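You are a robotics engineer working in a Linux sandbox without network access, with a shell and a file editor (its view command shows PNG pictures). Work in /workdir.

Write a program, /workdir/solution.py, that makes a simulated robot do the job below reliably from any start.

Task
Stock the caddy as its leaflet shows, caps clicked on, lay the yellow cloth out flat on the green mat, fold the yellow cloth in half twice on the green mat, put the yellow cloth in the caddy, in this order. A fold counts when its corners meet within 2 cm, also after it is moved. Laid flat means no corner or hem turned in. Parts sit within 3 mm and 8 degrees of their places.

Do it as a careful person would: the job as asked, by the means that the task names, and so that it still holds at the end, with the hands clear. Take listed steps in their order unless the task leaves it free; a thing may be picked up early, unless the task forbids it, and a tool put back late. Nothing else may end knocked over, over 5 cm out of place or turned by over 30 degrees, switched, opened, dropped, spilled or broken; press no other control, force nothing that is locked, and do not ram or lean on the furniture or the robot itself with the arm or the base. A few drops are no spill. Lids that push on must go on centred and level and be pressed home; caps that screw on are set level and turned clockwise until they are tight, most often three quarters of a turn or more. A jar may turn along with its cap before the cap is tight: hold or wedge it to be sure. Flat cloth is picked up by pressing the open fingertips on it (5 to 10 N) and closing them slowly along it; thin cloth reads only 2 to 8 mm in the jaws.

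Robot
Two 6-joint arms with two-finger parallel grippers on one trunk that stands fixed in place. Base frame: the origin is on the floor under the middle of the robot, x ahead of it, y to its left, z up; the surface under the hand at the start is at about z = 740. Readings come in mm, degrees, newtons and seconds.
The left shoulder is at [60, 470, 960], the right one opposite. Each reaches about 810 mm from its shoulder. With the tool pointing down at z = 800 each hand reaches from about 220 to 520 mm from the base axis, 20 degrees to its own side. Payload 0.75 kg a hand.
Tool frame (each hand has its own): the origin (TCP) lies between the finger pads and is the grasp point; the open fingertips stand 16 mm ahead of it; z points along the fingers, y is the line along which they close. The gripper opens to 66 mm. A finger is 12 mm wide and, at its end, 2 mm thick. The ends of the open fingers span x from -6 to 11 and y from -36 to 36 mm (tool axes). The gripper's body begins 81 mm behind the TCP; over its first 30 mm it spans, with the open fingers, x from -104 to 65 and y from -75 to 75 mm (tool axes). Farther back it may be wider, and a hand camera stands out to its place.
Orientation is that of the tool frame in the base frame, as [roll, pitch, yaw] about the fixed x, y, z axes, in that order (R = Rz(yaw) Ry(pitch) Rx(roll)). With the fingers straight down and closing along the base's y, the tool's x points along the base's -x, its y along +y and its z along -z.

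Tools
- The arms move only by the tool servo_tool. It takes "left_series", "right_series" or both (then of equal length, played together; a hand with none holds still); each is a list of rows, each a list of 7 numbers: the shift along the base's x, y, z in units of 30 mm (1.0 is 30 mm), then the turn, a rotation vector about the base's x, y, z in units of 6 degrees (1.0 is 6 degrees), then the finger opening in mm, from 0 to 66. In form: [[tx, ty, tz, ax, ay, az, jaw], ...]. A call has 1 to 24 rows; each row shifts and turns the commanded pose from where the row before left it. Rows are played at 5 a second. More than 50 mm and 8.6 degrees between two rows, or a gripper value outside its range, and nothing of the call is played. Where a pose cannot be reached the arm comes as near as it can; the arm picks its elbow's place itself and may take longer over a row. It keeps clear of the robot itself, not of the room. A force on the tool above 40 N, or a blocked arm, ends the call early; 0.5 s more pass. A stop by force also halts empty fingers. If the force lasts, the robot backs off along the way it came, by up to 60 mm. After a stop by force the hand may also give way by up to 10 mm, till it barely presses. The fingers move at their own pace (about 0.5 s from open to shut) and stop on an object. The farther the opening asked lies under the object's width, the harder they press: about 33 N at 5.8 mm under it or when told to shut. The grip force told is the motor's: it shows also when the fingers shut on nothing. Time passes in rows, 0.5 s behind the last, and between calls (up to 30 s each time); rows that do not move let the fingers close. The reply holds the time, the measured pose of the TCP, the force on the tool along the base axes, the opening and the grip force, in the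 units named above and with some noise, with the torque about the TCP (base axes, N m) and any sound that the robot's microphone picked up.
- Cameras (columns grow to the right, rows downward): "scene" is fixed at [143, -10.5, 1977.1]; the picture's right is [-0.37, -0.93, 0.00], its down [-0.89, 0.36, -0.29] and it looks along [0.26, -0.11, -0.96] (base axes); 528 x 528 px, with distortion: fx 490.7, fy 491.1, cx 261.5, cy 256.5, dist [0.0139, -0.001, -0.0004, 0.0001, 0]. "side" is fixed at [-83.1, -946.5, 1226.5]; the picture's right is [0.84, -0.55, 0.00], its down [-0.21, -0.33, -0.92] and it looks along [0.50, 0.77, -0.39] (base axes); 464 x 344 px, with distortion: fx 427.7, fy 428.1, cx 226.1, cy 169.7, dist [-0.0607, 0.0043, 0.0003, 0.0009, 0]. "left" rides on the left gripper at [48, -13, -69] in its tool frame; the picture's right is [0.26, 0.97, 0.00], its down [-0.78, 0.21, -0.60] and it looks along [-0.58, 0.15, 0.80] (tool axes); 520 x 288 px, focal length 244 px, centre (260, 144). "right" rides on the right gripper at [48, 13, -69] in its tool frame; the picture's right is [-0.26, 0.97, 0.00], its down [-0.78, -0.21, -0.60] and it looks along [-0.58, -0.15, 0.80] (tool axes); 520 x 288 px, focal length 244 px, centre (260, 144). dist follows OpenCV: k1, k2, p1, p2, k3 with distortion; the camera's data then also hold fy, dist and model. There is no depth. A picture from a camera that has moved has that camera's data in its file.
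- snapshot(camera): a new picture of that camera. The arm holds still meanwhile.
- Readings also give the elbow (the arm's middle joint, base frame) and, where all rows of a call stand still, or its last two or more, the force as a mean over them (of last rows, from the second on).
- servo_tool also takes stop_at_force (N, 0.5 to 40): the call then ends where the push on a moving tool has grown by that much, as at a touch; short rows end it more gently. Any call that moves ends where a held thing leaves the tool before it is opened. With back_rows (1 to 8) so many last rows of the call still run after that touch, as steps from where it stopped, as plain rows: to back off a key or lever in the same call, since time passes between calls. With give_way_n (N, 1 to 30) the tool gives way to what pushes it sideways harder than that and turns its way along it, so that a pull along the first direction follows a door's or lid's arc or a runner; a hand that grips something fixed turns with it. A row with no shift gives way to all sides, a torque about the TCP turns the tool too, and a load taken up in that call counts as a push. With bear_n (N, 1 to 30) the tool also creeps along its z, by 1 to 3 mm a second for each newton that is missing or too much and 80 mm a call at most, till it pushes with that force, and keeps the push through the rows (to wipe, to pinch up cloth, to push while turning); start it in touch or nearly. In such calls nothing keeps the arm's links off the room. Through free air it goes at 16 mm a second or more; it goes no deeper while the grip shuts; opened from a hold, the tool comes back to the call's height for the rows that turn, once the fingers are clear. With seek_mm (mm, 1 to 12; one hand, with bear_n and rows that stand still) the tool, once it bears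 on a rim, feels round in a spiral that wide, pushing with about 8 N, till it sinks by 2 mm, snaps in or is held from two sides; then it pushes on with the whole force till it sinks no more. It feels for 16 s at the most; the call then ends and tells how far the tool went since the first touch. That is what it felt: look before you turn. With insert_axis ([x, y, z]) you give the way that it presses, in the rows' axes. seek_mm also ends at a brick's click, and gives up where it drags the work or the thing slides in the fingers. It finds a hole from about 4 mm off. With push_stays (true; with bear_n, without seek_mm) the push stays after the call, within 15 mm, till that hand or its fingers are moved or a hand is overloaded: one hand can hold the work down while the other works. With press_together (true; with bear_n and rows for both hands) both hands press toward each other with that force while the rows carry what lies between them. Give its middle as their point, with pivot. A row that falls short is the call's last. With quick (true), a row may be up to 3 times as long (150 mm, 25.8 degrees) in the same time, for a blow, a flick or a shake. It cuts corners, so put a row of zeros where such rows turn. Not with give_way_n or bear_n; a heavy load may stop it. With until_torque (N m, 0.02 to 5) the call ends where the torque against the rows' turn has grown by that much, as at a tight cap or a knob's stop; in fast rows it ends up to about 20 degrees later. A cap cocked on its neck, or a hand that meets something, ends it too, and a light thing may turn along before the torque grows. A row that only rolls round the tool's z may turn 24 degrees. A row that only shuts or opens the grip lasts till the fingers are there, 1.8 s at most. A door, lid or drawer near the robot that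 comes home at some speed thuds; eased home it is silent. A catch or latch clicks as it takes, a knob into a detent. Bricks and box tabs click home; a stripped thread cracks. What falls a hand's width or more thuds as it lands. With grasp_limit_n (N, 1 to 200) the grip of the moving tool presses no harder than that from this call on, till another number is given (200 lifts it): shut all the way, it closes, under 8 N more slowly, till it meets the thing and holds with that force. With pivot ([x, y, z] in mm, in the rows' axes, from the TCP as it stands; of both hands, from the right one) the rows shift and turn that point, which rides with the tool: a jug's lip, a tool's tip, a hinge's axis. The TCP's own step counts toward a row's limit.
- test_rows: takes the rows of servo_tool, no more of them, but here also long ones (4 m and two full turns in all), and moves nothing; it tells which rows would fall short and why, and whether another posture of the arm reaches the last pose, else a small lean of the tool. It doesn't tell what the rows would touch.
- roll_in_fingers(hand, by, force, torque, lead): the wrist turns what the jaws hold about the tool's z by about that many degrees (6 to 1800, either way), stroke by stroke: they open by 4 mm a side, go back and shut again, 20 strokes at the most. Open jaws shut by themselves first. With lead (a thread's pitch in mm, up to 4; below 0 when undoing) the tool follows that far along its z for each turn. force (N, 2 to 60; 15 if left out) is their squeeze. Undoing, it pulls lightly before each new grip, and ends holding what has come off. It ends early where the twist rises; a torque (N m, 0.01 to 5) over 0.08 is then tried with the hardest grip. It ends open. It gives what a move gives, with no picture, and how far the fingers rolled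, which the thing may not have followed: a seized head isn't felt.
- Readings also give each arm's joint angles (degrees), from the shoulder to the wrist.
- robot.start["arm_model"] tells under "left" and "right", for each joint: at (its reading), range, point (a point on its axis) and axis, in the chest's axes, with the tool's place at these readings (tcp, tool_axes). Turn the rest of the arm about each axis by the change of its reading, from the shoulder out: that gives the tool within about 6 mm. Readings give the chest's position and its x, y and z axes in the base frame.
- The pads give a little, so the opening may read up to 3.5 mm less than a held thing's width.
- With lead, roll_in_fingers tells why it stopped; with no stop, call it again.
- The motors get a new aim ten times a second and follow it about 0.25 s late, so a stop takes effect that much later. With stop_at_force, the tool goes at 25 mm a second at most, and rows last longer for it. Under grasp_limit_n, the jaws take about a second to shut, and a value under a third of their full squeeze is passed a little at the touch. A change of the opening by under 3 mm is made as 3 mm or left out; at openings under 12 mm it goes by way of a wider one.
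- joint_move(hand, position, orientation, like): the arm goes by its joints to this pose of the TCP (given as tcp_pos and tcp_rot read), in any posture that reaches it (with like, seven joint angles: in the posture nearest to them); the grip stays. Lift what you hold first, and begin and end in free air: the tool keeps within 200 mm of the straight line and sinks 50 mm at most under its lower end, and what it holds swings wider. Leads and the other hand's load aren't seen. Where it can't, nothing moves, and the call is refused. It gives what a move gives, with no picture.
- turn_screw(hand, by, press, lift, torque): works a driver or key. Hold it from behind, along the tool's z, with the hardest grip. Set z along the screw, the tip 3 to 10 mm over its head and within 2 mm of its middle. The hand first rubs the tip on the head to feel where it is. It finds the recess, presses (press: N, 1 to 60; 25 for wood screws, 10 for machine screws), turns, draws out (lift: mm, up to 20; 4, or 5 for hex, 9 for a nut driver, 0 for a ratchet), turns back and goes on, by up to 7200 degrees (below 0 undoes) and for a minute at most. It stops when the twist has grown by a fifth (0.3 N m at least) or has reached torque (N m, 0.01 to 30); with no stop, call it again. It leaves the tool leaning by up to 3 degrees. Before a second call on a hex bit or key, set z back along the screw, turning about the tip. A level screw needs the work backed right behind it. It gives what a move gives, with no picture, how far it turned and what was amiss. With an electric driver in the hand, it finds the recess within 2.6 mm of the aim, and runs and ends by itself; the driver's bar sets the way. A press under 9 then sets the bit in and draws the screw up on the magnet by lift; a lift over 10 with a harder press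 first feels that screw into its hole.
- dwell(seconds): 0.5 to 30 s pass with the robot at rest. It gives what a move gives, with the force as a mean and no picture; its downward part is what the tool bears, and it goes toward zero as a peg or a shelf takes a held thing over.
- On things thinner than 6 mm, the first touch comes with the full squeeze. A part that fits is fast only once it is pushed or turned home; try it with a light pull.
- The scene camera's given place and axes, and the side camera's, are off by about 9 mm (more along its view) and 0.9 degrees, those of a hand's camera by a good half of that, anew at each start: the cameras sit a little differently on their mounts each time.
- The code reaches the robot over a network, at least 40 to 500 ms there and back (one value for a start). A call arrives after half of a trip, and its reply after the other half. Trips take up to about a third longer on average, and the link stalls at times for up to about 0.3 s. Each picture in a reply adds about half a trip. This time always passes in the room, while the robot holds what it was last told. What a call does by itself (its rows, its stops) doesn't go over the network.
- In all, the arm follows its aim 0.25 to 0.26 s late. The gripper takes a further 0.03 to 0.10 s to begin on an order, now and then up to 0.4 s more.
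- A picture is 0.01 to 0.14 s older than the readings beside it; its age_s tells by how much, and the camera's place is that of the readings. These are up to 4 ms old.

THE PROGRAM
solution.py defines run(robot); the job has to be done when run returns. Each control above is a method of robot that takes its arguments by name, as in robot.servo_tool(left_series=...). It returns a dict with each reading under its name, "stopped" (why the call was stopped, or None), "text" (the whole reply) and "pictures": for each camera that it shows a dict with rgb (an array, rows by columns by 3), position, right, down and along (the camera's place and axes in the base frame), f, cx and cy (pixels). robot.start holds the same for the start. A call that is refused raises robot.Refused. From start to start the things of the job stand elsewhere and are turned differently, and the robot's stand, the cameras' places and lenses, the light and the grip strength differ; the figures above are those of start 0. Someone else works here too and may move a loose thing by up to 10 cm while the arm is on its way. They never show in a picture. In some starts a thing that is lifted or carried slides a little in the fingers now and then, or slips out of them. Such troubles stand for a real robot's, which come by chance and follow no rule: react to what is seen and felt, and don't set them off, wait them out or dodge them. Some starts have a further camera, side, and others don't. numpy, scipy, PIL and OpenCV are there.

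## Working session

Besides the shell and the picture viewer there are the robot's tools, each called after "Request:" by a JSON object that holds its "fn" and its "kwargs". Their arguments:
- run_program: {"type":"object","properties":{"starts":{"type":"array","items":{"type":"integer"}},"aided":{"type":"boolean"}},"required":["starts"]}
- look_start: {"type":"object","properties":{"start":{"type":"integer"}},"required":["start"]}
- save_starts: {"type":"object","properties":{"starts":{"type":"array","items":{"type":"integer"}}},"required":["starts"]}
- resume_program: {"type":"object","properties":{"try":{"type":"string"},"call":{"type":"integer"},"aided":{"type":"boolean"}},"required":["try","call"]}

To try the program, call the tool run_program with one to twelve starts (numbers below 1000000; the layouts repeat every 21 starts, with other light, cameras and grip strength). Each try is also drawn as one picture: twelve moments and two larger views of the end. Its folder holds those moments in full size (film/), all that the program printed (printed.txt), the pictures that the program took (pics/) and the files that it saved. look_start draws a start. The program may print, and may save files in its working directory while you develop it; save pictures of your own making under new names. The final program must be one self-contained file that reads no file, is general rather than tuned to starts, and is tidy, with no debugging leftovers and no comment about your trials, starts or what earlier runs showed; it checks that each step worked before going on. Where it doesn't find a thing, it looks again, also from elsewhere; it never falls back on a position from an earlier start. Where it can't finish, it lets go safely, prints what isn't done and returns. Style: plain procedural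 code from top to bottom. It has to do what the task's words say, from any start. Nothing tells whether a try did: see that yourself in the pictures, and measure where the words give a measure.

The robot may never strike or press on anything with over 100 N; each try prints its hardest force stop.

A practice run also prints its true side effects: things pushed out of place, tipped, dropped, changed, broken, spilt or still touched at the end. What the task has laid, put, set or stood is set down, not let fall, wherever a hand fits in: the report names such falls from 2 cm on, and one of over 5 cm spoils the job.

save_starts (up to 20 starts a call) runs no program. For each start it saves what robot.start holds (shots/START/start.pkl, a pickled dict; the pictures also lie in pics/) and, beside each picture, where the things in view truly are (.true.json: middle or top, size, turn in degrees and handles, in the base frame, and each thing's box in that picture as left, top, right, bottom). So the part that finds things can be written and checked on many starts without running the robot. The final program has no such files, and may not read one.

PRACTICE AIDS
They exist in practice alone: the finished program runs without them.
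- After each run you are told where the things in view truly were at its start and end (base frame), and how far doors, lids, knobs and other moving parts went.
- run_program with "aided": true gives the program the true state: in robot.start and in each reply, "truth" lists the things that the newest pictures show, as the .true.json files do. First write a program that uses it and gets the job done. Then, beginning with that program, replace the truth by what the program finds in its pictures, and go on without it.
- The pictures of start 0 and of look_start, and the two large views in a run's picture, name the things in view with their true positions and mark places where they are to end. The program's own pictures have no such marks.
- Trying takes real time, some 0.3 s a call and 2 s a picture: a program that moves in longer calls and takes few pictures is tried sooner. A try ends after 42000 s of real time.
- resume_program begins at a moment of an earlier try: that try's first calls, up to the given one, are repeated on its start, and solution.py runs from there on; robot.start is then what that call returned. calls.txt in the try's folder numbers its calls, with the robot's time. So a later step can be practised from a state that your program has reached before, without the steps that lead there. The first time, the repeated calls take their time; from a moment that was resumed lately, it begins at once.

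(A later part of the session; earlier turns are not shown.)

```bash
cd /workdir && cat src/fold.py
```

```text
# ---------------------------------------------------------------- spreading the cloth

TOP_OPENING = 46.0


def top_grips(hand, depth, tip, margin):
    """Pinches near a tip with both fingers well on the cloth, which take its top layer: cost, azimuth and pose of each."""
    places, grips = tip + grid(*[np.arange(-99, 100, 3)] * 2, 0), []
    for azimuth in radial(hand, tip) + np.arange(-120, 121, 15):
        ends = [side * TOP_OPENING / 2 * towards(azimuth + 90) for side in (-1, 1)]
        costs = np.linalg.norm(places - tip, axis=1) + sum(4 * np.maximum(0, margin - depth(places + end)) for end in ends)
        for lean in range(0, 41, 10):
            pose = tip_pose(places[costs.argmin()], azimuth, lean)
            grips.append((effort(hand, pose) + lean / 4 + (costs.min() - 45) / 3, azimuth, pose))
    return [grip for grip in grips if grip[0] < 100]


def tip_costs(outline, avoided):
    """The outline's tips: index, cost, and how nearly each lies at a place that is to be avoided (0 to 1)."""
    return [(i, cost + 25 * (outline[i, 0] < S["front"] + 6),
             max((ramp(np.linalg.norm((outline[i] - place)[:2]), 105, 75) for place in avoided), default=0))
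            for i, cost in tips_of(outline)]


def likely_hems(outline, avoided):
    """Pairs of tips, the likeliest ends of a hem first: cost and both indices."""
    tips, pairs = tip_costs(outline, avoided), []
    for a, cost_a, stale_a in tips:
        for b, cost_b, stale_b in tips:
            line = outline[b] - outline[a]
            length = np.linalg.norm(line)
            if 165 < length < SIDE + 18:
                off = np.cross(np.roll(outline, -a, 0)[:(b - a) % len(outline)] - outline[a], line)[:, 2] / length
                unlike_hem = min(0.7 * off.max() - 0.15 * off.min(), 60) + 0.15 * abs(SIDE - length)
                (least, corner), (most, _) = sorted([(cost_a, a), (cost_b, b)])
                halving = unit(outline[corner - 20] + outline[(corner + 20) % len(outline)] - 2 * outline[corner])
                diagonal = ramp(abs(halving @ line) / length, 0.88, 0.96) * ramp(least, 35, 20)
                pairs.append((unlike_hem + 1.4 * least + 0.6 * most + 40 * diagonal
                              + 60 * stale_a * stale_b + 14 * (stale_a + stale_b), a, b))
    return sorted(pairs)


def best_pair(chart, avoided, margin):
    """Poses for both hands at the likeliest ends of a hem that they can reach, or None."""
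    outline, depth, known, lowest, best = outline_of(chart), depth_map(chart), {}, 260, None
    for cost, *ends in likely_hems(outline, avoided)[:10]:
        for left, right in (ends, ends[::-1]):
            along = unit(outline[right] - outline[left])
            if cost < lowest and along[1] < 0.35:
                options = []
                for (hand, side), i in zip(LEFTWARD.items(), (left, right)):
                    if (hand, i) not in known:
                        known[hand, i] = top_grips(hand, depth, outline[i], margin)
                    options.append([(grip_cost + abs(wrap(azimuth - heading(side * along))) / 6, pose)
                                    for grip_cost, azimuth, pose in known[hand, i]])
                choices = [(cost + 0.4 * (a[0] + b[0]), {"left": a[1], "right": b[1]}) for a in options[0] for b in options[1]]
                lowest, best = next((choice for choice in sorted(choices, key=lambda choice: choice[0])
                                     if choice[0] < lowest and keep_apart(choice[1])), (lowest, best))
    dbg("  hem", round(lowest), best is not None)
    return best


def best_tip(chart, avoided):
    """The pose for the one hand that best takes a tip of the cloth."""
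    outline, depth = outline_of(chart), depth_map(chart)
    options = [(cost + 30 * stale + 0.7 * grip_cost + 60 * (hand == "right"), {hand: pose})
               for i, cost, stale in tip_costs(outline, avoided) for hand in HANDS
               for grip_cost, _, pose in top_grips(hand, depth, outline[i], 18)]
    if not options:
        raise Stuck("the cloth lies out of reach")
    return min(options, key=lambda option: option[0])[1]


def take_tips(poses):
    """Pinches the cloth at these poses, once more with a hand that has missed it. True if all hold it."""
    if not touch_down(poses, 6):
        return False
    close_on_cloth(poses)
    for hand, pose in poses.items():
        if not holds(hand):
            let_go([hand], TOP_OPENING + 8, 5)
            pinch({hand: pose}, 8)
    return all(holds(hand) for hand in poses)


def trail_out(hand):
    """Lifts the cloth by the tip that one hand holds and trails it out on the mat beside the caddy."""
    tip, R = tip_of(hand), tool_pose(hand)[1]
    start = on_mat(112, max(165, -80 - S["caddy"][1]))
    if hand == "left":
        path = [place for place, _ in trail(start + 352 * towards(81), towards(81), 320)]
    else:
        path = [start + [60, 30, 220], start + [30, 90, 35]]
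    poses = [carried(hand, place, tool_frame(radial(hand, place), 0)) for place in path]
    return go(hand, carried(hand, tip + 70 * UP, R), carried(hand, at(tip, TABLE + 220), R), *poses, step=32) and holds(hand)


def laying_way(direction, half):
    """The stations that lay the cloth out along a direction, within reach and clear of the stocked caddy, or None."""
    for travel in (145, 130, 115, 100):
        for aside in int(max(281, 146 + half)) + np.arange(0, 40, 8):
            way = [line_poses(place, 0, half) for place, _ in trail(on_mat(195 + travel * direction[0], aside), direction, 250)]
            p, R = way[-1]["right"]
            if R[2, 2] < -0.68 and clearance(GRIPPER @ R.T + p) > 11:
                return way
    return None


def lay_out(middle):
    """Lifts the cloth with both hands and lays it out, the held edge first. Returns the way it went, or None."""
    line, yaw, half = held_line()
    away, shift, stations = (line - middle) @ towards(yaw) > 0, on_mat(175, 285) - line, []
    for share in np.linspace(0, 1, 6):
        frames = {hand: blend(tool_pose(hand), (line, LEVEL_HOLD[hand]), share)[1] for hand in HANDS}
        stations.append(line_poses(line + share * shift + (60 + 270 * share**0.5) * UP, yaw * (1 - share), half, frames))
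    if not carry(stations):
        return None
    stretch()
    half = held_line()[2]
    direction = towards(0 if away and half < SIDE / 2 and laying_way(towards(0), half) else 180)
    way = laying_way(direction, half)
    return direction if way and carry(way, 26) and all(holds(hand) for hand in HANDS) else None


def smooth(corners, direction):
    """Draws the cloth against a direction by the two corners on that side, which pulls out the hem opposite."""
    pair = sorted(sorted(corners, key=lambda corner: corner @ direction)[:2], key=lambda corner: -corner[1])
    across, strokes = unit(pair[0] - pair[1]), {}
    for (hand, side), corner in zip(LEFTWARD.items(), pair):
        start = corner + 24 * direction - 22 * side * across
        strokes[hand] = start, start - 55 * direction + 10 * side * across
    slide(strokes)


def rub_corner(corners, gaps):
    """Rubs the bluntest corner inwards, which rolls out what is tucked under it, and then outwards."""
    corner, gap = corners[gaps.argmax()], gaps.max()
    inward = unit(corners.mean(0) - corner)
    start = corner + (gap + 11) * inward
    stroke = [start, start + (2 * gap + 14) * inward, start - 20 * inward]
    dbg("  rub", gaps.round(), corner.round())
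    slide({min(HANDS, key=lambda hand: stance(hand, stroke, radial(hand, start))): stroke}, 4)


def lift_and_lay(views, middle, chart, avoided, one_handed):
    """Takes the cloth by a hem, or else by one tip, and lays it down more open.

    Returns the places to keep off next time, and the direction in which it was laid if both hands did so."""
    poses = not one_handed and best_pair(chart, avoided, 12 if area_of(chart) > 0.56 else 16) or best_tip(chart, avoided)
    dbg("  grips", [(h, (p + R @ FINGERTIP).round()[:2], round(heading(np.cross(R[:, 1], UP)))) for h, (p, R) in poses.items()])
    swing({hand: PARKED[hand] for hand in HANDS if hand not in poses})
    if not hover(poses, TOP_OPENING):
        return avoided + [pose[0] for pose in poses.values()], None
    if has_moved(views, middle, poses):
        return [], None
    if not take_tips(poses):
        missed = [pose[0] for hand, pose in poses.items() if not holds(hand)]
        let_go(poses)
        return avoided + missed, None
    direction = lay_out(middle) if len(poses) == 2 else None
    if direction is None and not (len(poses) == 1 and trail_out(*poses)):
        dbg("fold: dropped", [reading(h, "gripper_width") for h in HANDS])
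        set_down(poses)
        return [], None
    held = [tip_of(hand) for hand in poses]
    let_go(poses)
    return held, direction


def out_of_square(corners):
    return abs(np.linalg.norm(corners[0] - corners[2]) - np.linalg.norm(corners[1] - corners[3]))


def take_out_of_caddy(middle):
    """Pinches the cloth where it lies in the caddy, and puts it back on the mat."""
    place = from_caddy(TRAY_MIDDLE + np.clip(to_caddy(middle) - TRAY_MIDDLE, -55, 55) * [1, 1, 0]) + 8 * UP
    poses = {"right": tip_pose(place, S["caddy"][2], 10)}
    swing({"left": PARKED["left"]})
    if hover(poses, OPEN) and pinch(poses):
        go("right", shifted(tool_pose("right"), 230 * UP))
        trail_out("right")
    set_down(poses)


def spread_cloth():
    """Lays the cloth out flat. Returns its corners, with the views that show them."""
    avoided, direction, strokes, rubs, misses, near_misses = S.pop("spine", []), None, 0, 0, 0, 0
    for attempt in range(60):
        views, middle = find_cloth()
        chart = cloth_chart(views, middle, FLAT)
        area, outline = area_of(chart), outline_of(chart)
        corners, flaw = rectangle_of(outline)
        shortfall, leeway = SIDE - sides_of(corners).min(), min(near_misses, 7)
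        report("see %d" % attempt); dbg("  area", round(area, 2), "flaw", round(flaw, 1), sides_of(corners).round())
        square = shortfall < 6 + leeway and out_of_square(corners) < 25 + leeway
        if square and flaw < 7.5 + 1.3 * leeway and np.abs(middle - on_mat(185, 285)).max() < 75:
            return corners, views
        if LOG.t > S["until"]: break
        near_misses += area > 0.94
        gaps = np.linalg.norm(corners[:, None] - outline, axis=2).min(1)
        if area > 0.9 and shortfall < 12 and gaps.max() > 7.5 and rubs < 2 and (strokes or direction is None):
            rub_corner(corners, gaps)
            rubs += 1
        elif direction is not None and shortfall < 70 and area > (0.74, 0.88, 0.88, 2)[strokes]:
            smooth(corners, direction * (-1)**strokes)
            strokes += 1
        elif (np.abs(to_caddy(middle)[:2]) < CADDY_HIGH[:2] + 10).all():
            take_out_of_caddy(middle)
        else:
            misses = 0 if area > 0.58 else misses + 1
            chart = chart if area > 0.78 else cloth_chart(views, middle, HEAPED)
            heaped = area < 0.4 and not avoided
            avoided, direction = lift_and_lay(views, middle, chart, avoided, heaped or misses % 7 == 6)
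            strokes = rubs = 0
    raise Stuck("the cloth could not be laid out flat")


# ---------------------------------------------------------------- folding the cloth and putting it away

EDGE_OPENING, SCOOP_OPENING = 56.0, 36.0


def side_of(corners, azimuth):
    """The middle of the side that faces an azimuth, and the direction from there into the cloth."""
    middles = (corners + np.roll(corners, -1, 0)) / 2
    i = np.argmax(middles @ towards(azimuth))
    return middles[i], unit(middles[i - 2] - middles[i])


def see_folded(folds):
    """Looks at the cloth. Returns its corners and the views if it lies folded so many times with its edges flush."""
    views, middle = find_cloth()
    corners, flaw = rectangle_of(outline_of(cloth_chart(views, middle, (2 + 4 * folds,))))
    sides = np.sort(sides_of(corners)) - SIDE / np.array([2, 2, folds, folds])
    report("FOLD%d" % folds); dbg("  area", 0, "flaw", round(flaw, 1), sides_of(corners).round(), corners[:, :2].round().tolist())
    slack = S["slack"][folds]
    if folds == 1:
        flush = flaw < 9 + slack and -4.5 - slack < sides.min() and sides[1] < 6 + slack and sides[3] < 11 + slack
    else:
        flush = flaw < 11 + slack and -12 - slack < sides.min() and sides.max() < 12 + slack
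    return (corners, views) if flush else None


def ready(poses, opening, corners, views):
    """Brings these hands over their poses. True if they have got there and the cloth still lies where it was seen."""
    swing({hand: PARKED[hand] for hand in HANDS if hand not in poses})
    return hover(poses, opening) and not has_moved(views, corners.mean(0), poses)


def fold_first(corners, views):
    """Pinches the middles of both side hems, so that the halves hang together, and lays them down. True if laid."""
    poses = {}
    for hand, side in LEFTWARD.items():
        edge, inward = side_of(corners, 90 * side)
        place = edge + 14 * inward + 1.5 * towards(0)
        poses[hand] = tip_pose(place, heading(inward), stance(hand, [place], heading(inward))[1])
    if not ready(poses, PINCH_OPENING, corners, views):
        return False
    if not pinch(poses):
        let_go(HANDS)
        return False
    line, yaw, half = held_line()
    end = at([S["front"] + 48, max(0.4 * S["front"] + 16, S["caddy"][1] + 290)], TABLE)
    way = [line_poses(place, 0, half + 1, {hand: turn([0, -tilt, 0]) @ LEVEL_HOLD[hand] for hand in HANDS})
           for place, tilt in trail(end, towards(180), 125, 20, 70)]
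    level = {hand: turn(yaw * UP) @ LEVEL_HOLD[hand] for hand in HANDS}
    laid = (carry([line_poses(line + height * UP, yaw, half + 1, level) for height in (80, 165)] + way[:1], 24)
            and carry(way[1:], 20) and all(holds(hand) for hand in HANDS))
    shots()
    if laid:
        S["spine"] = [tip_of(hand) for hand in HANDS]
        let_go(HANDS)
    else:
        set_down(HANDS)
    return laid


def edge_grip(hand, corners, bite, tilt, aside=0, further=0):
    """For a pinch across the middle of the cloth's right side: its cost, its lean and its pose.

    The inner finger stands on the cloth, `bite` from that side; the tilt brings the outer one down on the mat."""
    edge, inward = side_of(corners, -90)
    across = np.cross(inward, UP)
    place = edge + (bite - EDGE_OPENING / 2) * inward + aside * across
    cost, lean = min((lean + max(effort(hand, tip_pose(place + by * inward, heading(across), lean)) for by in (0, further)), lean)
                     for lean in range(0, 36, 5))
    p, R = tip_pose(place + tilt / 2.2 * UP, heading(across), lean)
    return cost, lean, pose_with(FINGERTIP, p + R @ FINGERTIP, turn(tilt * across) @ R)


def take_edge(hand, pose, inward):
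    """Pins all layers with the inner finger and sweeps their edge up against it with the outer one. True if they are held."""
    if touch_down({hand: pose}, 2):
        shift_with_fingers(hand, 20 * inward - UP, np.arange(SHUT, EDGE_OPENING - 3, 4)[::-1], grasp_limit_n=200)
        still([hand], [SHUT] * 2)
        dbg("pinch", [(hand, tip_of(hand), reading(hand, "gripper_width"))])
    if not holds(hand):
        let_go([hand])
    return holds(hand)


def pat(corner, inward):
    """Presses a corner of the folded cloth flat with the left hand's open fingertips."""
    across = np.cross(inward, UP)
    poses = {"left": tip_pose(corner - 14 * inward - 47 * across + 4 * UP, heading(-inward), 0)}
    if hover(poses, OPEN):
        touch_down(poses, 6)
    lift_off(poses)


def fold_second(corners, views):
    """Takes the strip's right end by both hems and turns it over onto the left end. True if turned."""
    (end, along), far = side_of(corners, -90), side_of(corners, 90)[0]
    across = np.cross(along, UP)
    cost, lean, pose = edge_grip("left", corners, 46, 4.5, 6)
    if cost > 150 or not ready({"left": pose}, EDGE_OPENING, corners, views) or not take_edge("left", pose, along):
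        return False
    start = at(tip_of("left"), TABLE)
    goal = far - S["lead"] * along + ((start - end) @ across + 4) * across
    report("pinched"); dbg("  lean", lean, "tip", (start - end).round(1), "end", end.round(), "far", far.round())
    # Too much lean would bring the tilted hand in line with the forearm, where the wrist cannot follow.
    arc = [carried("left", start + share * (goal - start) + height * UP,
                   turn(-tilt * across) @ turn(max(0, lean - 8) * min(1, 3 * share) * along) @ pose[1])
           for share, height, tilt in ((0.08, 40, 10), (0.28, 72, 25), (0.5, 80, 40), (0.72, 66, 50), (0.9, 38, 50), (1, 20, 50))]
    bared = np.array([end + a * along + b * across for a in range(10, 46, 5) for b in range(-55, 56, 10)])
    both = go("left", *arc[:3], step=18) and holds("left") and shows_cloth(bared) < 0.15
    report("mid"); dbg("  left behind", shows_cloth(bared))
    if not (both and go("left", *arc[3:], step=18) and go("left", arc[-1]) and holds("left")):
        dbg("fold: back")
        go("left", *arc[2::-1], shifted(pose, 14 * UP), step=18)
        let_go(["left"])
        return False
    shots(); look("left"); report("over"); dbg("  tip", tip_of("left"), tip_of("left") - goal)
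    shift_with_fingers("left", -20 * tool_pose("left")[1][:, 1], (11, 21, 31, 41))
    go("left", shifted(tool_pose("left"), 55 * along), step=12)
    lift_off(["left"])
    look("left"); report("open")
    pat(far + SIDE / 4 * across, along)
    return True


def tilted(azimuth, tilt):
    """Fingers one above the other, tilted from straight down towards an azimuth, with the motor to the right of it."""
    return turn(tilt * towards(azimuth - 90)) @ tool_frame(azimuth - 90, 0)


def scoop(corners, views):
    """Slips the right hand's lower finger just under the folded edge and takes all four layers. True if it holds them."""
    edge, inward = side_of(corners, -90)
    lower = FINGERTIP + [0, -SCOOP_OPENING / 2, 0]
    S["askew"] = min(range(0, -33, -8), key=lambda by: -by / 3 + effort(
        "right", pose_with(lower, edge + 12 * inward, tilted(heading(inward) + by, 50))))
    R = tilted(heading(inward) + S["askew"], 50)
    poses = {"right": pose_with(lower, edge - 10 * inward, R)}
    p = poses["right"][0]
    dbg("  scoop", S["askew"], strain("right", shifted(poses["right"], 20 * inward)), wrist_span("right", poses["right"]), clearance(GRIPPER @ R.T + p))
    if clearance(GRIPPER @ R.T + p) < 4 or not ready(poses, SCOOP_OPENING, corners, views):
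        return False
    if touch_down(poses, 3):
        for _ in range(2):
            p, R = tool_pose("right")
            go("right", (p + (edge + 9 * inward - p - R @ lower) * [1, 1, 0], R), step=8, push=-0.5 * UP)
        dbg("  scooped", tool_pose("right")[0] + tool_pose("right")[1] @ lower - edge); look("right")
        if close_on_cloth(poses):
            return True
    let_go(poses)
    return False


def draw_into_caddy(views):
    """Trails the held pad over the caddy's wall and lays it on the floor inside. True if it was held to the end."""
    caddy, score = search_caddy(views[0], S["caddy"], 120)
    dbg("  caddy", caddy - S["caddy"], round(score, 2))
    if score > 0.7 and np.linalg.norm((caddy - S["caddy"])[:2]) > 14:
        S["caddy"] = caddy
    tip, azimuth = tip_of("right"), S["caddy"][2] + 90
    stations = [(tip - 25 * towards(azimuth) + 20 * UP, 50)] + [
        (from_caddy(np.array([TRAY_MIDDLE[0], y, height])), tilt)
        for y, height, tilt in ((min(to_caddy(tip)[1] - 110, 150), 72, 48), (10, 72, 42), (-25, 58, 36), (-52, 38, 30), (-64, 24, 30))]
    way = [carried("right", place, turn(-10 * towards(azimuth) * (i > 1)) @ tilted(azimuth + S["askew"], tilt))
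           for i, (place, tilt) in enumerate(stations)]
    done = go("right", *way[:2], step=20)
    shots(); report("hang")
    done = done and go("right", *way[2:], step=16) and holds("right")
    shots(); report("laid"); dbg("  tip", to_caddy(tip_of("right")))
    if done:
        let_go(["right"], 24)
    else:
        set_down(["right"])
    return done


def lies_in_caddy(corners):
    return (np.abs(to_caddy(corners) - TRAY_MIDDLE)[:, :2] < [106, 102]).all()


def put_in_caddy(corners, views):
    return lies_in_caddy(corners) or scoop(corners, views) and draw_into_caddy(views)


def again_until(step, seen, look_again):
    """Tries a step on the cloth as it was seen, and while it fails, on the cloth as it is seen anew. True if it worked."""
    for _ in range(3):
        if not seen or step(*seen):
            return bool(seen)
        seen = look_again()
    return False


def stow_cloth():
    """Lays the cloth flat, folds it twice and puts it in the caddy; begins anew if a fold turns out askew."""
    for attempt in range(5):
        S["slack"] = S["slacks"](attempt)
        if (again_until(fold_first, spread_cloth(), spread_cloth)
                and again_until(fold_second, see_folded(1), lambda: see_folded(1))
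                and again_until(put_in_caddy, see_folded(2), lambda: see_folded(2))):
            seen = see_folded(2)
            if seen and lies_in_caddy(seen[0]):
                return
        dbg("fold: AGAIN")
    raise Stuck("the cloth could not be folded neatly and put in the caddy")
```

```bash
cd /workdir && cat src/cloth.py
```

```text
# ---------------------------------------------------------------- seeing the cloth

SIDE = 294.0
CELL = 1.5
LEFTWARD = {"left": 1, "right": -1}
HEAPED, FLAT = (2, 12, 24, 36), (2,)  # the heights at which the cloth is looked for


def learn_scene():
    """Puts the scene camera right on the caddy, and finds the mat's front edge with it."""
    raw = look("scene")
    fits = [fitted_to_caddy(view, (6, 4, 2.5)) for view in aimed_at_caddy(raw, 2.5, 3)]
    view = max(fits, key=lambda fit: len(fit[1][0]))[0]
    S["model"]["scene"] = np.r_[turn_vector(raw["R"].T @ view["R"]), raw["R"].T @ (view["t"] - raw["t"])]
    learn_colour_cast("scene", [view])
    xs, ys = S["caddy"][0] + np.arange(-330, -140), S["caddy"][1] + np.arange(-100, 400, 20)
    places = np.dstack([*np.meshgrid(xs, ys), np.full((len(ys), len(xs)), TABLE)])
    mat = ndimage.minimum_filter1d(sample(mat_colour(view), project(view, places)) > 0.5, 9)
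    S["front"] = np.percentile([xs[row.argmax()] - 4 for row in mat if row.any()], 30)
    dbg("scene", S["model"]["scene"], [len(f[1][0]) for f in fits], S["front"], S["caddy"])


def on_mat(depth, aside):
    """The place on the mat so far behind its front edge and so far left of the caddy's middle."""
    return np.array([S["front"] + depth, S["caddy"][1] + aside, TABLE])


def cloth_chart(views, middle, heights, reach=330):
    """The table seen from above round a place: which cells hold the cloth, and where the first cell lies.

    A cell holds it if, at one of the heights, no view shows the mat there and one shows cloth; two must higher up."""
    steps = np.arange(-reach, reach, CELL)
    places = np.dstack([*np.meshgrid(middle[0] + steps, middle[1] + steps), np.full((len(steps),) * 2, TABLE)])
    maps = [np.dstack([(1 + colour_map(view, colour)) * view["free"] for colour in ("cloth", "mat")]).astype(np.float32)
            for view in views]
    cloth = 0
    for height in heights:
        seen = np.sort([cv2.remap(both, project(view, places + height * UP).astype(np.float32), None, cv2.INTER_LINEAR) - 1
                        for view, both in zip(views, maps)], 0)[-2:]
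        agreed = seen[-1 if height == heights[0] else 0, ..., 0]
        cloth = np.maximum(cloth, np.minimum(agreed, 1 - seen[-1, ..., 1]))
    labels, count = ndimage.label(ndimage.binary_closing((cloth > 0.35) & (places[..., 0] > S["front"]), iterations=2))
    largest = 1 + np.argmax(np.bincount(labels.ravel(), minlength=2)[1:])
    return ndimage.binary_fill_holes(labels == largest), places[0, 0]


def depth_map(chart):
    """A function that tells how far points lie inside the cloth's outline."""
    depth = CELL * (ndimage.distance_transform_edt(chart[0]) - ndimage.distance_transform_edt(~chart[0]))
    return lambda points: sample(depth, (points - chart[1])[..., :2] / CELL, -99.0)


def area_of(chart):
    """The cloth's outline as a share of its whole area."""
    return chart[0].sum() * (CELL / SIDE)**2


def middle_of(chart):
    return chart[1] + CELL * at(ndimage.center_of_mass(chart[0])[::-1], 0)


def outline_of(chart):
    """Points 2 mm apart round the cloth, anticlockwise."""
    contour = max(cv2.findContours(chart[0].astype(np.uint8), cv2.RETR_EXTERNAL, cv2.CHAIN_APPROX_NONE)[0], key=len)
    points = chart[1] + CELL * np.c_[ndimage.gaussian_filter1d(contour[::-1, 0] + 0.0, 1, axis=0, mode="wrap"), np.zeros(len(contour))]
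    way = np.r_[0, np.cumsum(np.linalg.norm(np.diff(points, axis=0), axis=1))]
    return np.column_stack([np.interp(np.arange(0, way[-1], 2), way, column) for column in points.T])


def tips_of(outline):
    """The outline's points that stick out: index, and how unlike a clean corner each is."""
    def arms(reach):
        return [(np.roll(outline, k, 0) - outline) / np.linalg.norm(np.roll(outline, k, 0) - outline, axis=1)[:, None]
                for k in (-reach, reach)]

    angles = [np.degrees(np.arctan2(np.cross(a, b)[:, 2], (a * b).sum(1))) % 360 for a, b in map(arms, (7, 14, 26))]
    sharpness = (angles[0] + angles[1]) / 2
    found = np.flatnonzero((sharpness == ndimage.minimum_filter1d(sharpness, 25, mode="wrap")) & (sharpness < 166))
    return [(i, np.mean([max(angle[i] - 97, 0.6 * (87 - angle[i]), 0) for angle in angles])) for i in found]


def rectangle_of(outline):
    """The corners, anticlockwise, of the four straight sides that fit an outline, and how far each lies off it."""
    corners = np.c_[cv2.boxPoints(cv2.minAreaRect(outline[:, :2].astype(np.float32))), np.full(4, TABLE)]
    corners = corners[np.argsort([heading(corner - corners.mean(0)) for corner in corners])]
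    for width in (25, 8):
        lines = []
        for a, b in zip(corners, np.roll(corners, -1, 0)):
            share, off = (outline - a) @ (b - a) / np.sum((b - a)**2), np.cross(unit(b - a), outline - a)[:, 2]
            near = (np.abs(share - 0.5) < 0.44) & (np.abs(off) < width)
            slope, start = np.polyfit(share[near], off[near], 1) if near.sum() > 15 else (0, 0)
            ends = [[*(end + by * np.cross(UP, unit(b - a)))[:2], 1] for end, by in ((a, start), (b, start + slope))]
            lines.append(np.cross(*ends))
        meets = np.cross(np.roll(lines, 1, 0), lines)
        corners = np.c_[meets[:, :2] / meets[:, 2:], np.full(4, TABLE)]
    rim = np.vstack([np.linspace(a, b, 60, endpoint=False) for a, b in zip(corners, np.roll(corners, -1, 0))])
    gaps = np.linalg.norm(rim[:, None] - outline, axis=2)
    return corners, max(gaps.min(1).max(), gaps.min(0).max())


def sides_of(corners):
    return np.linalg.norm(np.roll(corners, -1, 0) - corners, axis=1)


def overlook(hand, middle):
    """The cost and pose for a hand's camera to have the whole cloth in view between the fingers, from its own side."""
    camera, options = camera_in_tool(hand), []
    for azimuth in range(26, 111, 14):
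        for lean in range(-8, 21, 7):
            for distance in (400, 450, 500):
                R = tool_frame(-azimuth * LEFTWARD[hand], lean)
                aim = middle - R @ [30, 24 * LEFTWARD[hand], 0]
                pose = pose_with(camera["t"] + distance * camera["R"][:, 2], aim, R)
                options.append((strain(hand, pose) + abs(azimuth - 82) / 5 + abs(lean) / 3 + abs(distance - 480) / 12, pose))
    return min(options, key=lambda option: option[0])


def find_cloth():
    """Looks at the cloth with the scene camera and the hands' cameras. Returns the views and its middle."""
    swing(PARKED, OPEN)
    views = [look("scene")]
    for search in (None, on_mat(200, 300), on_mat(200, 560), on_mat(170, 0)):
        if search is not None:
            hand = "left" if search[1] > S["caddy"][1] + 100 else "right"
            views.append(look_from(hand, overlook(hand, search)[1]))
        chart = cloth_chart(views, on_mat(250, 270), (10,), 520)
        if area_of(chart) > 0.05:
            break
    else:
        raise Stuck("the cloth is nowhere to be seen")
    middle = middle_of(chart)
    for _ in range(2):
        options = {hand: overlook(hand, middle) for hand in HANDS}
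        hands = [hand for hand in HANDS if options[hand][0] < 150]
        swing({hand: options[hand][1] if hand in hands else PARKED[hand] for hand in HANDS}, OPEN)
        views += [look(hand) for hand in hands]
        aimed, middle = middle, middle_of(cloth_chart(views, middle, (10,)))
        if np.linalg.norm(middle - aimed) < 14:
            break
    return views, middle


def shows_cloth(places):
    """The share of these places at which the scene camera sees the cloth."""
    view = look("scene")
    return sample(colour_map(view, "cloth"), project(view, places)).mean()


def has_moved(views, middle, hands):
    """True if these hands' cameras now see bare mat where the views showed the cloth."""
    before = ndimage.binary_erosion(cloth_chart(views, middle, HEAPED)[0], iterations=7)
    now = cloth_chart(views + [look(hand) for hand in hands], middle, HEAPED)[0]
    dbg("lost", round((before & ~now).sum() * CELL**2))
    return (before & ~now).sum() * CELL**2 > 400


# ---------------------------------------------------------------- handling the cloth

FINGERTIP = np.array([5.0, 0, TIP])
PINCH_OPENING = 50.0
SHUT = 1.0  # the opening asked for on cloth: a harder squeeze would crease it
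GRIPPER = np.vstack(gripper_pieces(PINCH_OPENING))
LEVEL_HOLD = {hand: tool_frame(-87 * side, 6) for hand, side in LEFTWARD.items()}  # for an edge held from left to right


def tip_pose(place, azimuth, lean):
    """The pose that puts the lowest part of the fingers' ends at a place."""
    return pose_with(FINGERTIP + [np.clip(lean / 3, -5, 5), 0, 0], place, tool_frame(azimuth, lean))


def tip_of(hand):
    p, R = tool_pose(hand)
    return p + R @ FINGERTIP


def holds(hand):
    return SHUT + 0.6 < reading(hand, "gripper_width") < 25


def effort(hand, pose):
    """How awkward a pose is for an arm, and how near the stocked caddy: 0 when easy, over 100 when out of the question."""
    cost = strain(hand, pose) + 6 * max(0, joints_at(hand, pose)[1] - 63)
    return cost if cost > 100 else cost + 12 * max(0, 10 - clearance(GRIPPER @ pose[1].T + pose[0]))


def stance(hand, places, azimuth):
    """How awkward it is to have the fingertips at these places with this azimuth, and the best lean for it."""
    return min((lean / 4 + max(effort(hand, tip_pose(place, azimuth, lean)) for place in places), lean) for lean in range(0, 41, 5))


def keep_apart(poses):
    """True if the two grippers keep clear of each other at these poses."""
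    clouds = [GRIPPER[::3] @ R.T + p for p, R in poses.values()]
    return np.linalg.norm(clouds[0][:, None] - clouds[1], axis=2).min() > 45


def hover(poses, opening):
    return swing({hand: shifted(pose, 110 * UP) for hand, pose in poses.items()}, opening)


def touch_down(poses, force):
    """Brings the fingertips down on the cloth and has them bear on it. False if something was in the way."""
    return all(follow({hand: [shifted(pose, height * UP)] for hand, pose in poses.items()}, step=26)
               for height in (28, 10, 1)) and press(poses, force)


def lift_off(hands, by=110):
    follow({hand: [shifted(tool_pose(hand), by * UP)] for hand in hands}, step=30)


def close_on_cloth(hands):
    """Closes the fingers slowly and gently. True if all these hands then hold something."""
    jaws = np.arange(SHUT, max(S["jaw"][hand] for hand in hands) - 3, 4)[::-1]
    send({hand: np.array([[*(-0.004 * UP), 0, 0, 0, jaw] for jaw in jaws]) for hand in hands}, grasp_limit_n=12)
    still(hands, [SHUT] * 2)
    dbg("pinch", [(h, tip_of(h), reading(h, "gripper_width")) for h in hands])
    return all(holds(hand) for hand in hands)


def pinch(poses, force=7):
    """Presses the open fingertips on the cloth at these poses and closes them along it. True if all hold it."""
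    return touch_down(poses, force) and close_on_cloth(poses)


def shift_with_fingers(hand, shift, jaws, **options):
    """Shifts the tool evenly, keeping its push, while the fingers go through these openings."""
    pose, q = tool_pose(hand), true_joints(hand)
    shares = np.linspace(0, 1, len(jaws) + 1)[1:]
    rows = rows_for(hand, [joints_at(hand, shifted(pose, share * shift), q) for share in shares], S["push"][hand])
    rows[:, 6], S["jaw"][hand] = jaws, jaws[-1]
    send({hand: rows}, **options)


def let_go(hands, opening=34, rise=110):
    """Opens the fingers and draws them back along their own line."""
    still(hands, np.linspace(12, opening, 4))
    follow({hand: [shifted(tool_pose(hand), -25 * tool_pose(hand)[1][:, 2])] for hand in hands}, step=14)
    lift_off(hands, rise)


def slide(strokes, force=6):
    """Presses shut fingertips on the cloth and draws it along. A stroke is a list of places for a hand."""
    starts = {}
    for hand, stroke in strokes.items():
        (cost, lean), azimuth = min((stance(hand, stroke, radial(hand, stroke[0]) + by), radial(hand, stroke[0]) + by)
                                    for by in (0, 25, -25, 50, -50))
        if cost < 150:
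            starts[hand] = tip_pose(stroke[0], azimuth, lean)
    if starts and hover(starts, 0):
        if touch_down(starts, force):
            follow({hand: [shifted(tool_pose(hand), place - strokes[hand][0]) for place in strokes[hand][1:]] for hand in starts},
                   step=8, push=-force * UP)
            dbg("slid", [(h, tip_of(h) - strokes[h][-1]) for h in starts])
        lift_off(starts)


def held_line():
    """The middle of the line between both hands' fingertips, the yaw square to it, and half its length."""
    left, right = tip_of("left"), tip_of("right")
    return (left + right) / 2, wrap(heading(left - right) - 90), np.linalg.norm(left - right) / 2


def stretch():
    """Draws the hands apart until the cloth between them holds them back."""
    for step in range(16):
        _, yaw, before = held_line()
        done = follow({hand: [shifted(tool_pose(hand), 7 * side * towards(yaw + 90))] for hand, side in LEFTWARD.items()})
        half = held_line()[2]
        if not done or step and half - before < 4.5 or half > 0.62 * SIDE:
            break
    dbg("stretched", step, round(2 * half))


def carried(hand, place, R):
    """A pose with the fingertips at a place, tipped away from the shoulder as far as the arm's reach asks."""
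    across = np.cross(towards(radial(hand, place)), UP)
    for by in range(0, 60, 2):
        pose = pose_with(FINGERTIP, place, turn(by * across) @ R)
        if wrist_span(hand, pose) < 578:
            break
    return pose


def line_poses(middle, yaw, half, frames=LEVEL_HOLD):
    """Poses for both hands at the ends of a line (its middle, the yaw square to it, half its length), tipped clear of each other."""
    for by in range(0, 46, 3):
        poses = {hand: carried(hand, middle + side * half * towards(yaw + 90), turn(-side * by * towards(yaw)) @ frames[hand])
                 for hand, side in LEFTWARD.items()}
        if keep_apart(poses):
            break
    return poses


def carry(stations, step=28):
    """Leads both hands through stations, each of which has a pose for either."""
    return follow({hand: [station[hand] for station in stations] for hand in HANDS}, step=step)


def trail(end, direction, length, tilt=0, run_up=0):
    """The way, with the fingers' tilt, that lays down what hangs so far from the fingertips and ends at a place.

    Over the run-up only the hem touches and is drawn along."""
    return [(end - back * direction + height * UP, share * tilt) for back, height, share in (
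        (1.1 * length + run_up, length + 25, 0), (1.08 * length + run_up, length, 0), (0.88 * length, 0.82 * length, 0.3),
        (0.45 * length, 0.34 * length + 8, 0.8), (0.18 * length, 0.1 * length + 16, 1), (0, 20, 1))]


def set_down(hands):
    """Lowers whatever these hands hold of the cloth onto the mat, and lets go."""
    for hand in hands:
        if holds(hand):
            (_, R), tip, goal = tool_pose(hand), tip_of(hand), on_mat(150, 280 + 70 * LEFTWARD[hand])
            if tip[2] > TABLE + 30:
                go(hand, *[carried(hand, at(goal, z), tool_frame(radial(hand, goal), 0)) for z in (max(tip[2], TABLE + 150), TABLE + 35)], step=28)
        let_go([hand])
        swing({hand: PARKED[hand]}, OPEN)
```

```bash
cd /workdir && cat src/main.py src/survey.py src/motion.py src/kin.py
```

```text
# ---------------------------------------------------------------- the job

def prepare():
    """Finds the caddy, calibrates both arms and the scene camera on it, and finds the parts."""
    swing(PARKED, OPEN)
    S["caddy"], views = search_caddy(look("scene"))[0], []
    for hand in ("right", "left"):
        for _ in range(3):
            seen, fitting = calibrate(hand, hand == "right")
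            if fitting >= 3:
                break
        if fitting < 2:
            raise Stuck("the caddy was not found")
        views += seen + survey(hand)
        swing({hand: PARKED[hand]})
    S["leaflet"] = S["caddy"][0] + 158
    learn_scene()
    note_parts(views)


def run(robot):
    begin(robot)
    try:
        prepare()
        for name in PROFILES:
            stock(name)
        rise("right", 930)
        stow_cloth()
        print("The caddy is stocked, and the cloth lies folded in it.")
    except Stuck as problem:
        left_over = [name for name in PROFILES if name not in S["seated"]] + ["cloth"]
        print(f"Not finished: {problem}. Still to be put in the caddy: {', '.join(left_over)}.")
    try:
        for hand in HANDS:
            rise(hand, 930)
        swing(PARKED, OPEN)
    except Stuck as problem:
        print(f"The hands could not be drawn back: {problem}.")

# ---------------------------------------------------------------- looking round

PARKED = {"left": (np.array([375.0, 430, 1010]), tool_frame(-15, 0)),
          "right": (np.array([375.0, -480, 1010]), tool_frame(0, 0))}
# Views of the caddy: azimuth from the line from the shoulder, lean, distance, and the point looked at (caddy's x).
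CALIBRATION_VIEWS = {"right": [(-20, 0, 440, 0), (-55, 0, 400, 0), (-25, 15, 300, 80), (10, 20, 320, 70),
                               (30, 0, 360, 20), (-5, -20, 380, 0)],
                     "left": [(0, 8, 450, 0), (-30, 15, 420, 0), (-8, 28, 390, 20), (9, 12, 420, 40)]}


def radial(hand, point):
    return heading(point[:2] - SHOULDER[hand][:2])


def viewpoint(hand, target, azimuth, lean, distance, lowest=905.0):
    """A reachable pose from which the hand's camera has `target` between the fingers."""
    camera = camera_in_tool(hand)
    for _ in range(30):
        pose = pose_with(camera["t"] + distance * camera["R"][:, 2], target, tool_frame(azimuth, lean))
        if pose[0][2] < lowest:
            distance += 12
        elif np.linalg.norm(pose[0] - HAND_LENGTH * pose[1][:, 2] - SHOULDER[hand]) > 575:
            lean, distance = lean + 2, distance + 4
        elif pose[0][0] < 270 or not reachable(hand, pose):
            lean -= 3
        else:
            break
    return pose


def look_from(hand, pose):
    swing({hand: pose}, OPEN)
    return look(hand)


def calibrate(hand, free_caddy):
    views = []
    for azimuth, lean, distance, x in CALIBRATION_VIEWS[hand]:
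        target = from_caddy(np.array([x, 0.0, 10.0]))
        views.append(look_from(hand, viewpoint(hand, target, radial(hand, target) + azimuth, lean, distance)))
        if free_caddy and len(views) == 1:
            S["caddy"] = search_caddy(views[0])[0]
    return calibrate_from(hand, views, free_caddy)
# ---------------------------------------------------------------- moving the arms

PLAY = np.array([0.05, 0.55, 0.45, 0.15, 0.15, 0.0])  # how far each joint trails its command through friction
STIFFNESS = np.array([5.0, 5, 4, 2.5, 2, 2.5])  # N m for each degree that a joint is held back


class Stuck(Exception):
    """The step at hand cannot be carried on."""


def call(tool, **arguments):
    try:
        reply = getattr(S["robot"], tool)(**arguments)
    except S["robot"].Refused as refusal:
        raise Stuck(f"{tool} was refused: {refusal}")
    if "time" in reply:
        S["reading"] = reply
    return reply


def reading(hand, name):
    return S["reading"][f"{hand}_{name}"]


def read_joints(hand):
    mirror = 1 if hand == "right" else -1
    return np.delete(reading(hand, "joint angles"), 2) * np.array([mirror, 1, 1, mirror, 1, mirror])


def tool_pose(hand):
    """Where the tool truly is: the readings with the calibration applied."""
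    q, model = read_joints(hand), S["model"][hand]
    p, R = chain(hand, q + model[:6])[2]
    return p + model[6:9] + reading(hand, "tcp_pos") - chain(hand, q)[2][0], R


def true_joints(hand):
    return joints_at(hand, tool_pose(hand), read_joints(hand))


def joints_at(hand, pose, near=None):
    return joints_for(hand, (pose[0] - S["model"][hand][6:9], pose[1]), near)


def wrist_span(hand, pose):
    return np.linalg.norm(pose[0] - HAND_LENGTH * pose[1][:, 2] - SHOULDER[hand] - S["model"][hand][6:9])


def reachable(hand, pose):
    return within_limits(hand, joints_at(hand, pose))


def command_for(hand, q):
    """The pose to ask for so that the joints stand at q, against their friction and the push that is wanted."""
    axes, points, (tcp, _) = chain(hand, q)
    give = np.cross(axes, tcp - points) @ S["push"][hand] / 1000 / STIFFNESS
    return chain(hand, q - S["model"][hand][:6] + PLAY * S["play"][hand] + give)[2]


def rows_for(hand, joints, push=None):
    """Rows that lead a hand from where it is through these joint angles, building up a push (N) on the way."""
    q, rows = true_joints(hand), []
    last = command_for(hand, q)
    pushes = np.linspace(S["push"][hand], np.zeros(3) if push is None else push, len(joints) + 1)[1:]
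    for goal, S["push"][hand] in zip(joints, pushes):
        S["play"][hand] = np.clip(S["play"][hand] + (goal - q) / 0.15, -1, 1)
        q, pose = goal, command_for(hand, goal)
        rows.append(np.r_[(pose[0] - last[0]) / 30, turn_vector(pose[1] @ last[1].T) / 6, S["jaw"][hand]])
        last = pose
    return np.array(rows)


def send(rows, **options):
    """Plays rows for one hand or both. True if all of them ran."""
    count = len(next(iter(rows.values())))
    split = {hand: [] for hand in rows}
    for i in range(count):
        parts = max(int(max(np.linalg.norm(r[i, :3]) * 30 / 49, np.linalg.norm(r[i, 3:6]) * 6 / 8.4)) + 1
                    for r in rows.values())
        for hand, r in rows.items():
            split[hand] += [[float(v) for v in (*(r[i, :6] / parts), r[i, 6])]] * parts
    for first in range(0, len(next(iter(split.values()))), 24):
        series = {hand + "_series": r[first:first + 24] for hand, r in split.items()}
        reply = call("servo_tool", **series, **options)
        S["sounds"] += " ".join(str(value) for key, value in reply.items() if "sound" in key or "heard" in key)
        if reply["stopped"] or any("out of reach" in key for key in reply):
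            dbg("STOP", reply["stopped"], [(k, v) for k, v in reply.items() if "out of reach" in k])
            for hand in rows:
                S["play"][hand], S["push"][hand] = np.zeros(6), np.zeros(3)
            return False
    return True


def steps_between(a, b, step):
    turned = np.linalg.norm(turn_vector(b[1] @ a[1].T))
    return int(max(np.linalg.norm(b[0] - a[0]) / step, turned / min(7.0, step / 3))) + 1


def follow(paths, step=38.0, jaws=None, rest=0, push=None, **options):
    """Moves hands in straight lines through their lists of poses, in time with each other, then rests for some rows."""
    S["jaw"].update(jaws or {})
    last = {hand: tool_pose(hand) for hand in paths}
    joints = {hand: [true_joints(hand)] for hand in paths}
    for goals in zip(*paths.values()):
        goals = dict(zip(paths, goals))
        count = max(steps_between(last[hand], goals[hand], step) for hand in paths)
        for hand in paths:
            for k in range(1, count + 1):
                joints[hand].append(joints_at(hand, blend(last[hand], goals[hand], k / count), joints[hand][-1]))
        last = goals
    return send({hand: rows_for(hand, q[1:] + q[-1:] * rest, push) for hand, q in joints.items()}, **options)


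def go(hand, *poses, jaw=None, **options):
    return follow({hand: poses}, jaws=None if jaw is None else {hand: jaw}, **options)


def sweep(goals):
    """Moves hands by their joints, straight from where these stand to where they must. True if all rows ran."""
    ends = {hand: (true_joints(hand), joints_at(hand, pose)) for hand, pose in goals.items()}
    count = 1
    for hand, (a, b) in ends.items():
        way = [chain(hand, a + (b - a) * s)[2] for s in np.linspace(0, 1, 7)]
        count = max(count, int(6 * max(max(np.linalg.norm(v[0] - u[0]) / 44,
                                           np.linalg.norm(turn_vector(v[1] @ u[1].T)) / 7.8)
                                       for u, v in zip(way, way[1:]))) + 1)
    shares = np.arange(1, count + 1)[:, None] / count
    return send({hand: rows_for(hand, a + (b - a) * shares) for hand, (a, b) in ends.items()})


def swing(goals, jaw=None):
    """Moves hands through free air by their joints, which also unwinds the wrists. True if they have got there."""
    def astray(hand):
        return np.abs(true_joints(hand) - joints_at(hand, goals[hand])).max()

    if jaw is not None:
        S["jaw"].update({hand: jaw for hand in goals})
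    if goals and not sweep(goals):
        for hand in [*goals, *goals]:
            if astray(hand) > 4:
                sweep({hand: goals[hand]})
    for hand in goals:
        if astray(hand) > 25:
            q = joints_at(hand, goals[hand]) - S["model"][hand][:6]
            p, R = chain(hand, q)[2]
            mirror = 1 if hand == "right" else -1
            like = np.insert(q * np.array([mirror, 1, 1, mirror, 1, mirror]), 2, 0.0)
            try:
                call("joint_move", hand=hand, position=p.tolist(), like=like.tolist(),
                     orientation=Rotation.from_matrix(R).as_euler("xyz", degrees=True).tolist())
            except Stuck:
                return False
    return all(astray(hand) < 8 for hand in goals)


def press(hands, force):
    """Has hands that touch something bear straight down on it with this force, without sliding."""
    return send({hand: rows_for(hand, [true_joints(hand)] * 3, -force * UP) for hand in hands})


def still(hands, jaws, **options):
    """Rows that only work the fingers, one for each opening in `jaws`."""
    for hand in hands:
        S["jaw"][hand] = jaws[-1]
    return send({hand: np.c_[np.zeros((len(jaws), 6)), jaws] for hand in hands}, **options)


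def shifted(pose, by):
    return pose[0] + by, pose[1]


def pose_with(point, place, R):
    """The pose that brings a point given in the tool's frame to a place."""
    return place - R @ point, R

import numpy as np
import cv2
from scipy import ndimage
from scipy.optimize import least_squares
from scipy.spatial.transform import Rotation

# Lengths are in mm and angles in degrees. A pose is a pair (position, rotation matrix).

HANDS = ("left", "right")
TABLE = 740.0
UP = np.array([0.0, 0.0, 1.0])
SHOULDER = {"left": np.array([60.0, 470.0, 960.0]), "right": np.array([60.0, -470.0, 960.0])}
UPPER_ARM = np.array([59.55, 0.0, 300.0])
FOREARM = 300.0
HAND_LENGTH = 199.7
FLANGE_TO_TOOL = np.array([[0.0, 0, 1], [0, 1, 0], [-1, 0, 0]])
JOINT_LOW = np.array([-170, -100, 20, -170, -100, -170])
JOINT_HIGH = np.array([170, 67, 172, 170, 122, 170])
OPEN = 66.0
TIP = 16.0

S = {}  # what the program knows at the moment: readings, commands, calibration, places of things


# ---------------------------------------------------------------- geometry and kinematics

def unit(v):
    return np.asarray(v, float) / max(np.linalg.norm(v), 1e-9)


def wrap(angle):
    return (angle + 180.0) % 360.0 - 180.0


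def heading(v):
    return np.degrees(np.arctan2(v[1], v[0]))


def towards(angle):
    return np.array([np.cos(np.radians(angle)), np.sin(np.radians(angle)), 0.0])


def at(xy, z):
    return np.array([xy[0], xy[1], z], float)


def turn(vector):
    return cv2.Rodrigues(np.radians(np.asarray(vector, float)))[0]


def turn_vector(R):
    return Rotation.from_matrix(R).as_rotvec(degrees=True)


def tool_frame(azimuth, lean, roll=0.0):
    """Fingers leaning from straight down towards azimuth; without roll they close along a level line."""
    return turn([0, 0, azimuth]) @ turn([0, -lean, 0]) @ turn([0, 0, roll]) @ np.diag([-1.0, 1, -1])


def chain(hand, q):
    """Axes of the six joints, a point on each, and the tool's pose."""
    R = turn([0, 0, q[0]])
    axes = [UP, R[:, 1], R[:, 1]]
    elbow = SHOULDER[hand] + R @ turn([0, q[1], 0]) @ UPPER_ARM
    R = R @ turn([0, q[1] + q[2] - 90, 0])
    wrist = elbow + FOREARM * R[:, 0]
    axes.append(R[:, 0])
    R = R @ turn([q[3], 0, 0])
    axes.append(R[:, 1])
    R = R @ turn([0, q[4], 0]) @ turn([q[5], 0, 0])
    axes.append(R[:, 0])
    points = [SHOULDER[hand], SHOULDER[hand], elbow, wrist, wrist, wrist]
    return np.array(axes), np.array(points), (wrist + HAND_LENGTH * R[:, 0], R @ FLANGE_TO_TOOL)


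def joints_for(hand, pose, near=None):
    """Joint angles for a pose, elbow up, with the wrist turned nearest to `near`."""
    p, R = pose
    d = p - HAND_LENGTH * R[:, 2] - SHOULDER[hand]
    upper, span = np.linalg.norm(UPPER_ARM), np.linalg.norm(d)
    rise = np.degrees(np.arctan2(d[2], np.hypot(d[0], d[1])))
    at_shoulder = np.degrees(np.arccos(np.clip((upper**2 + span**2 - FOREARM**2) / (2 * upper * span), -1, 1)))
    at_wrist = np.degrees(np.arccos(np.clip((FOREARM**2 + span**2 - upper**2) / (2 * FOREARM * span), -1, 1)))
    q0 = heading(d)
    q1 = np.degrees(np.arctan2(UPPER_ARM[2], UPPER_ARM[0])) - rise - at_shoulder
    q2 = at_wrist - rise + 90 - q1
    M = (turn([0, 0, q0]) @ turn([0, at_wrist - rise, 0])).T @ R @ FLANGE_TO_TOOL.T
    q3, q5 = np.degrees([np.arctan2(M[1, 0], -M[2, 0]), np.arctan2(M[0, 1], M[0, 2])])
    q4 = np.degrees(np.arccos(np.clip(M[0, 0], -1, 1)))
    options = [np.array([q0, q1, q2, q3, q4, q5]), np.array([q0, q1, q2, q3 + 180, -q4, q5 + 180])]
    if near is None:
        options[1][3:] = wrap(options[1][3:])
        return min(options, key=lambda q: abs(q[3]))
    return min((near + wrap(q - near) for q in options), key=lambda q: np.abs(q - near).sum())


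def within_limits(hand, q):
    read = q - S["model"][hand][:6]
    return bool(np.all(read >= JOINT_LOW) and np.all(read <= JOINT_HIGH))


def blend(a, b, s):
    return a[0] + s * (b[0] - a[0]), turn(s * turn_vector(b[1] @ a[1].T)) @ a[1]
```

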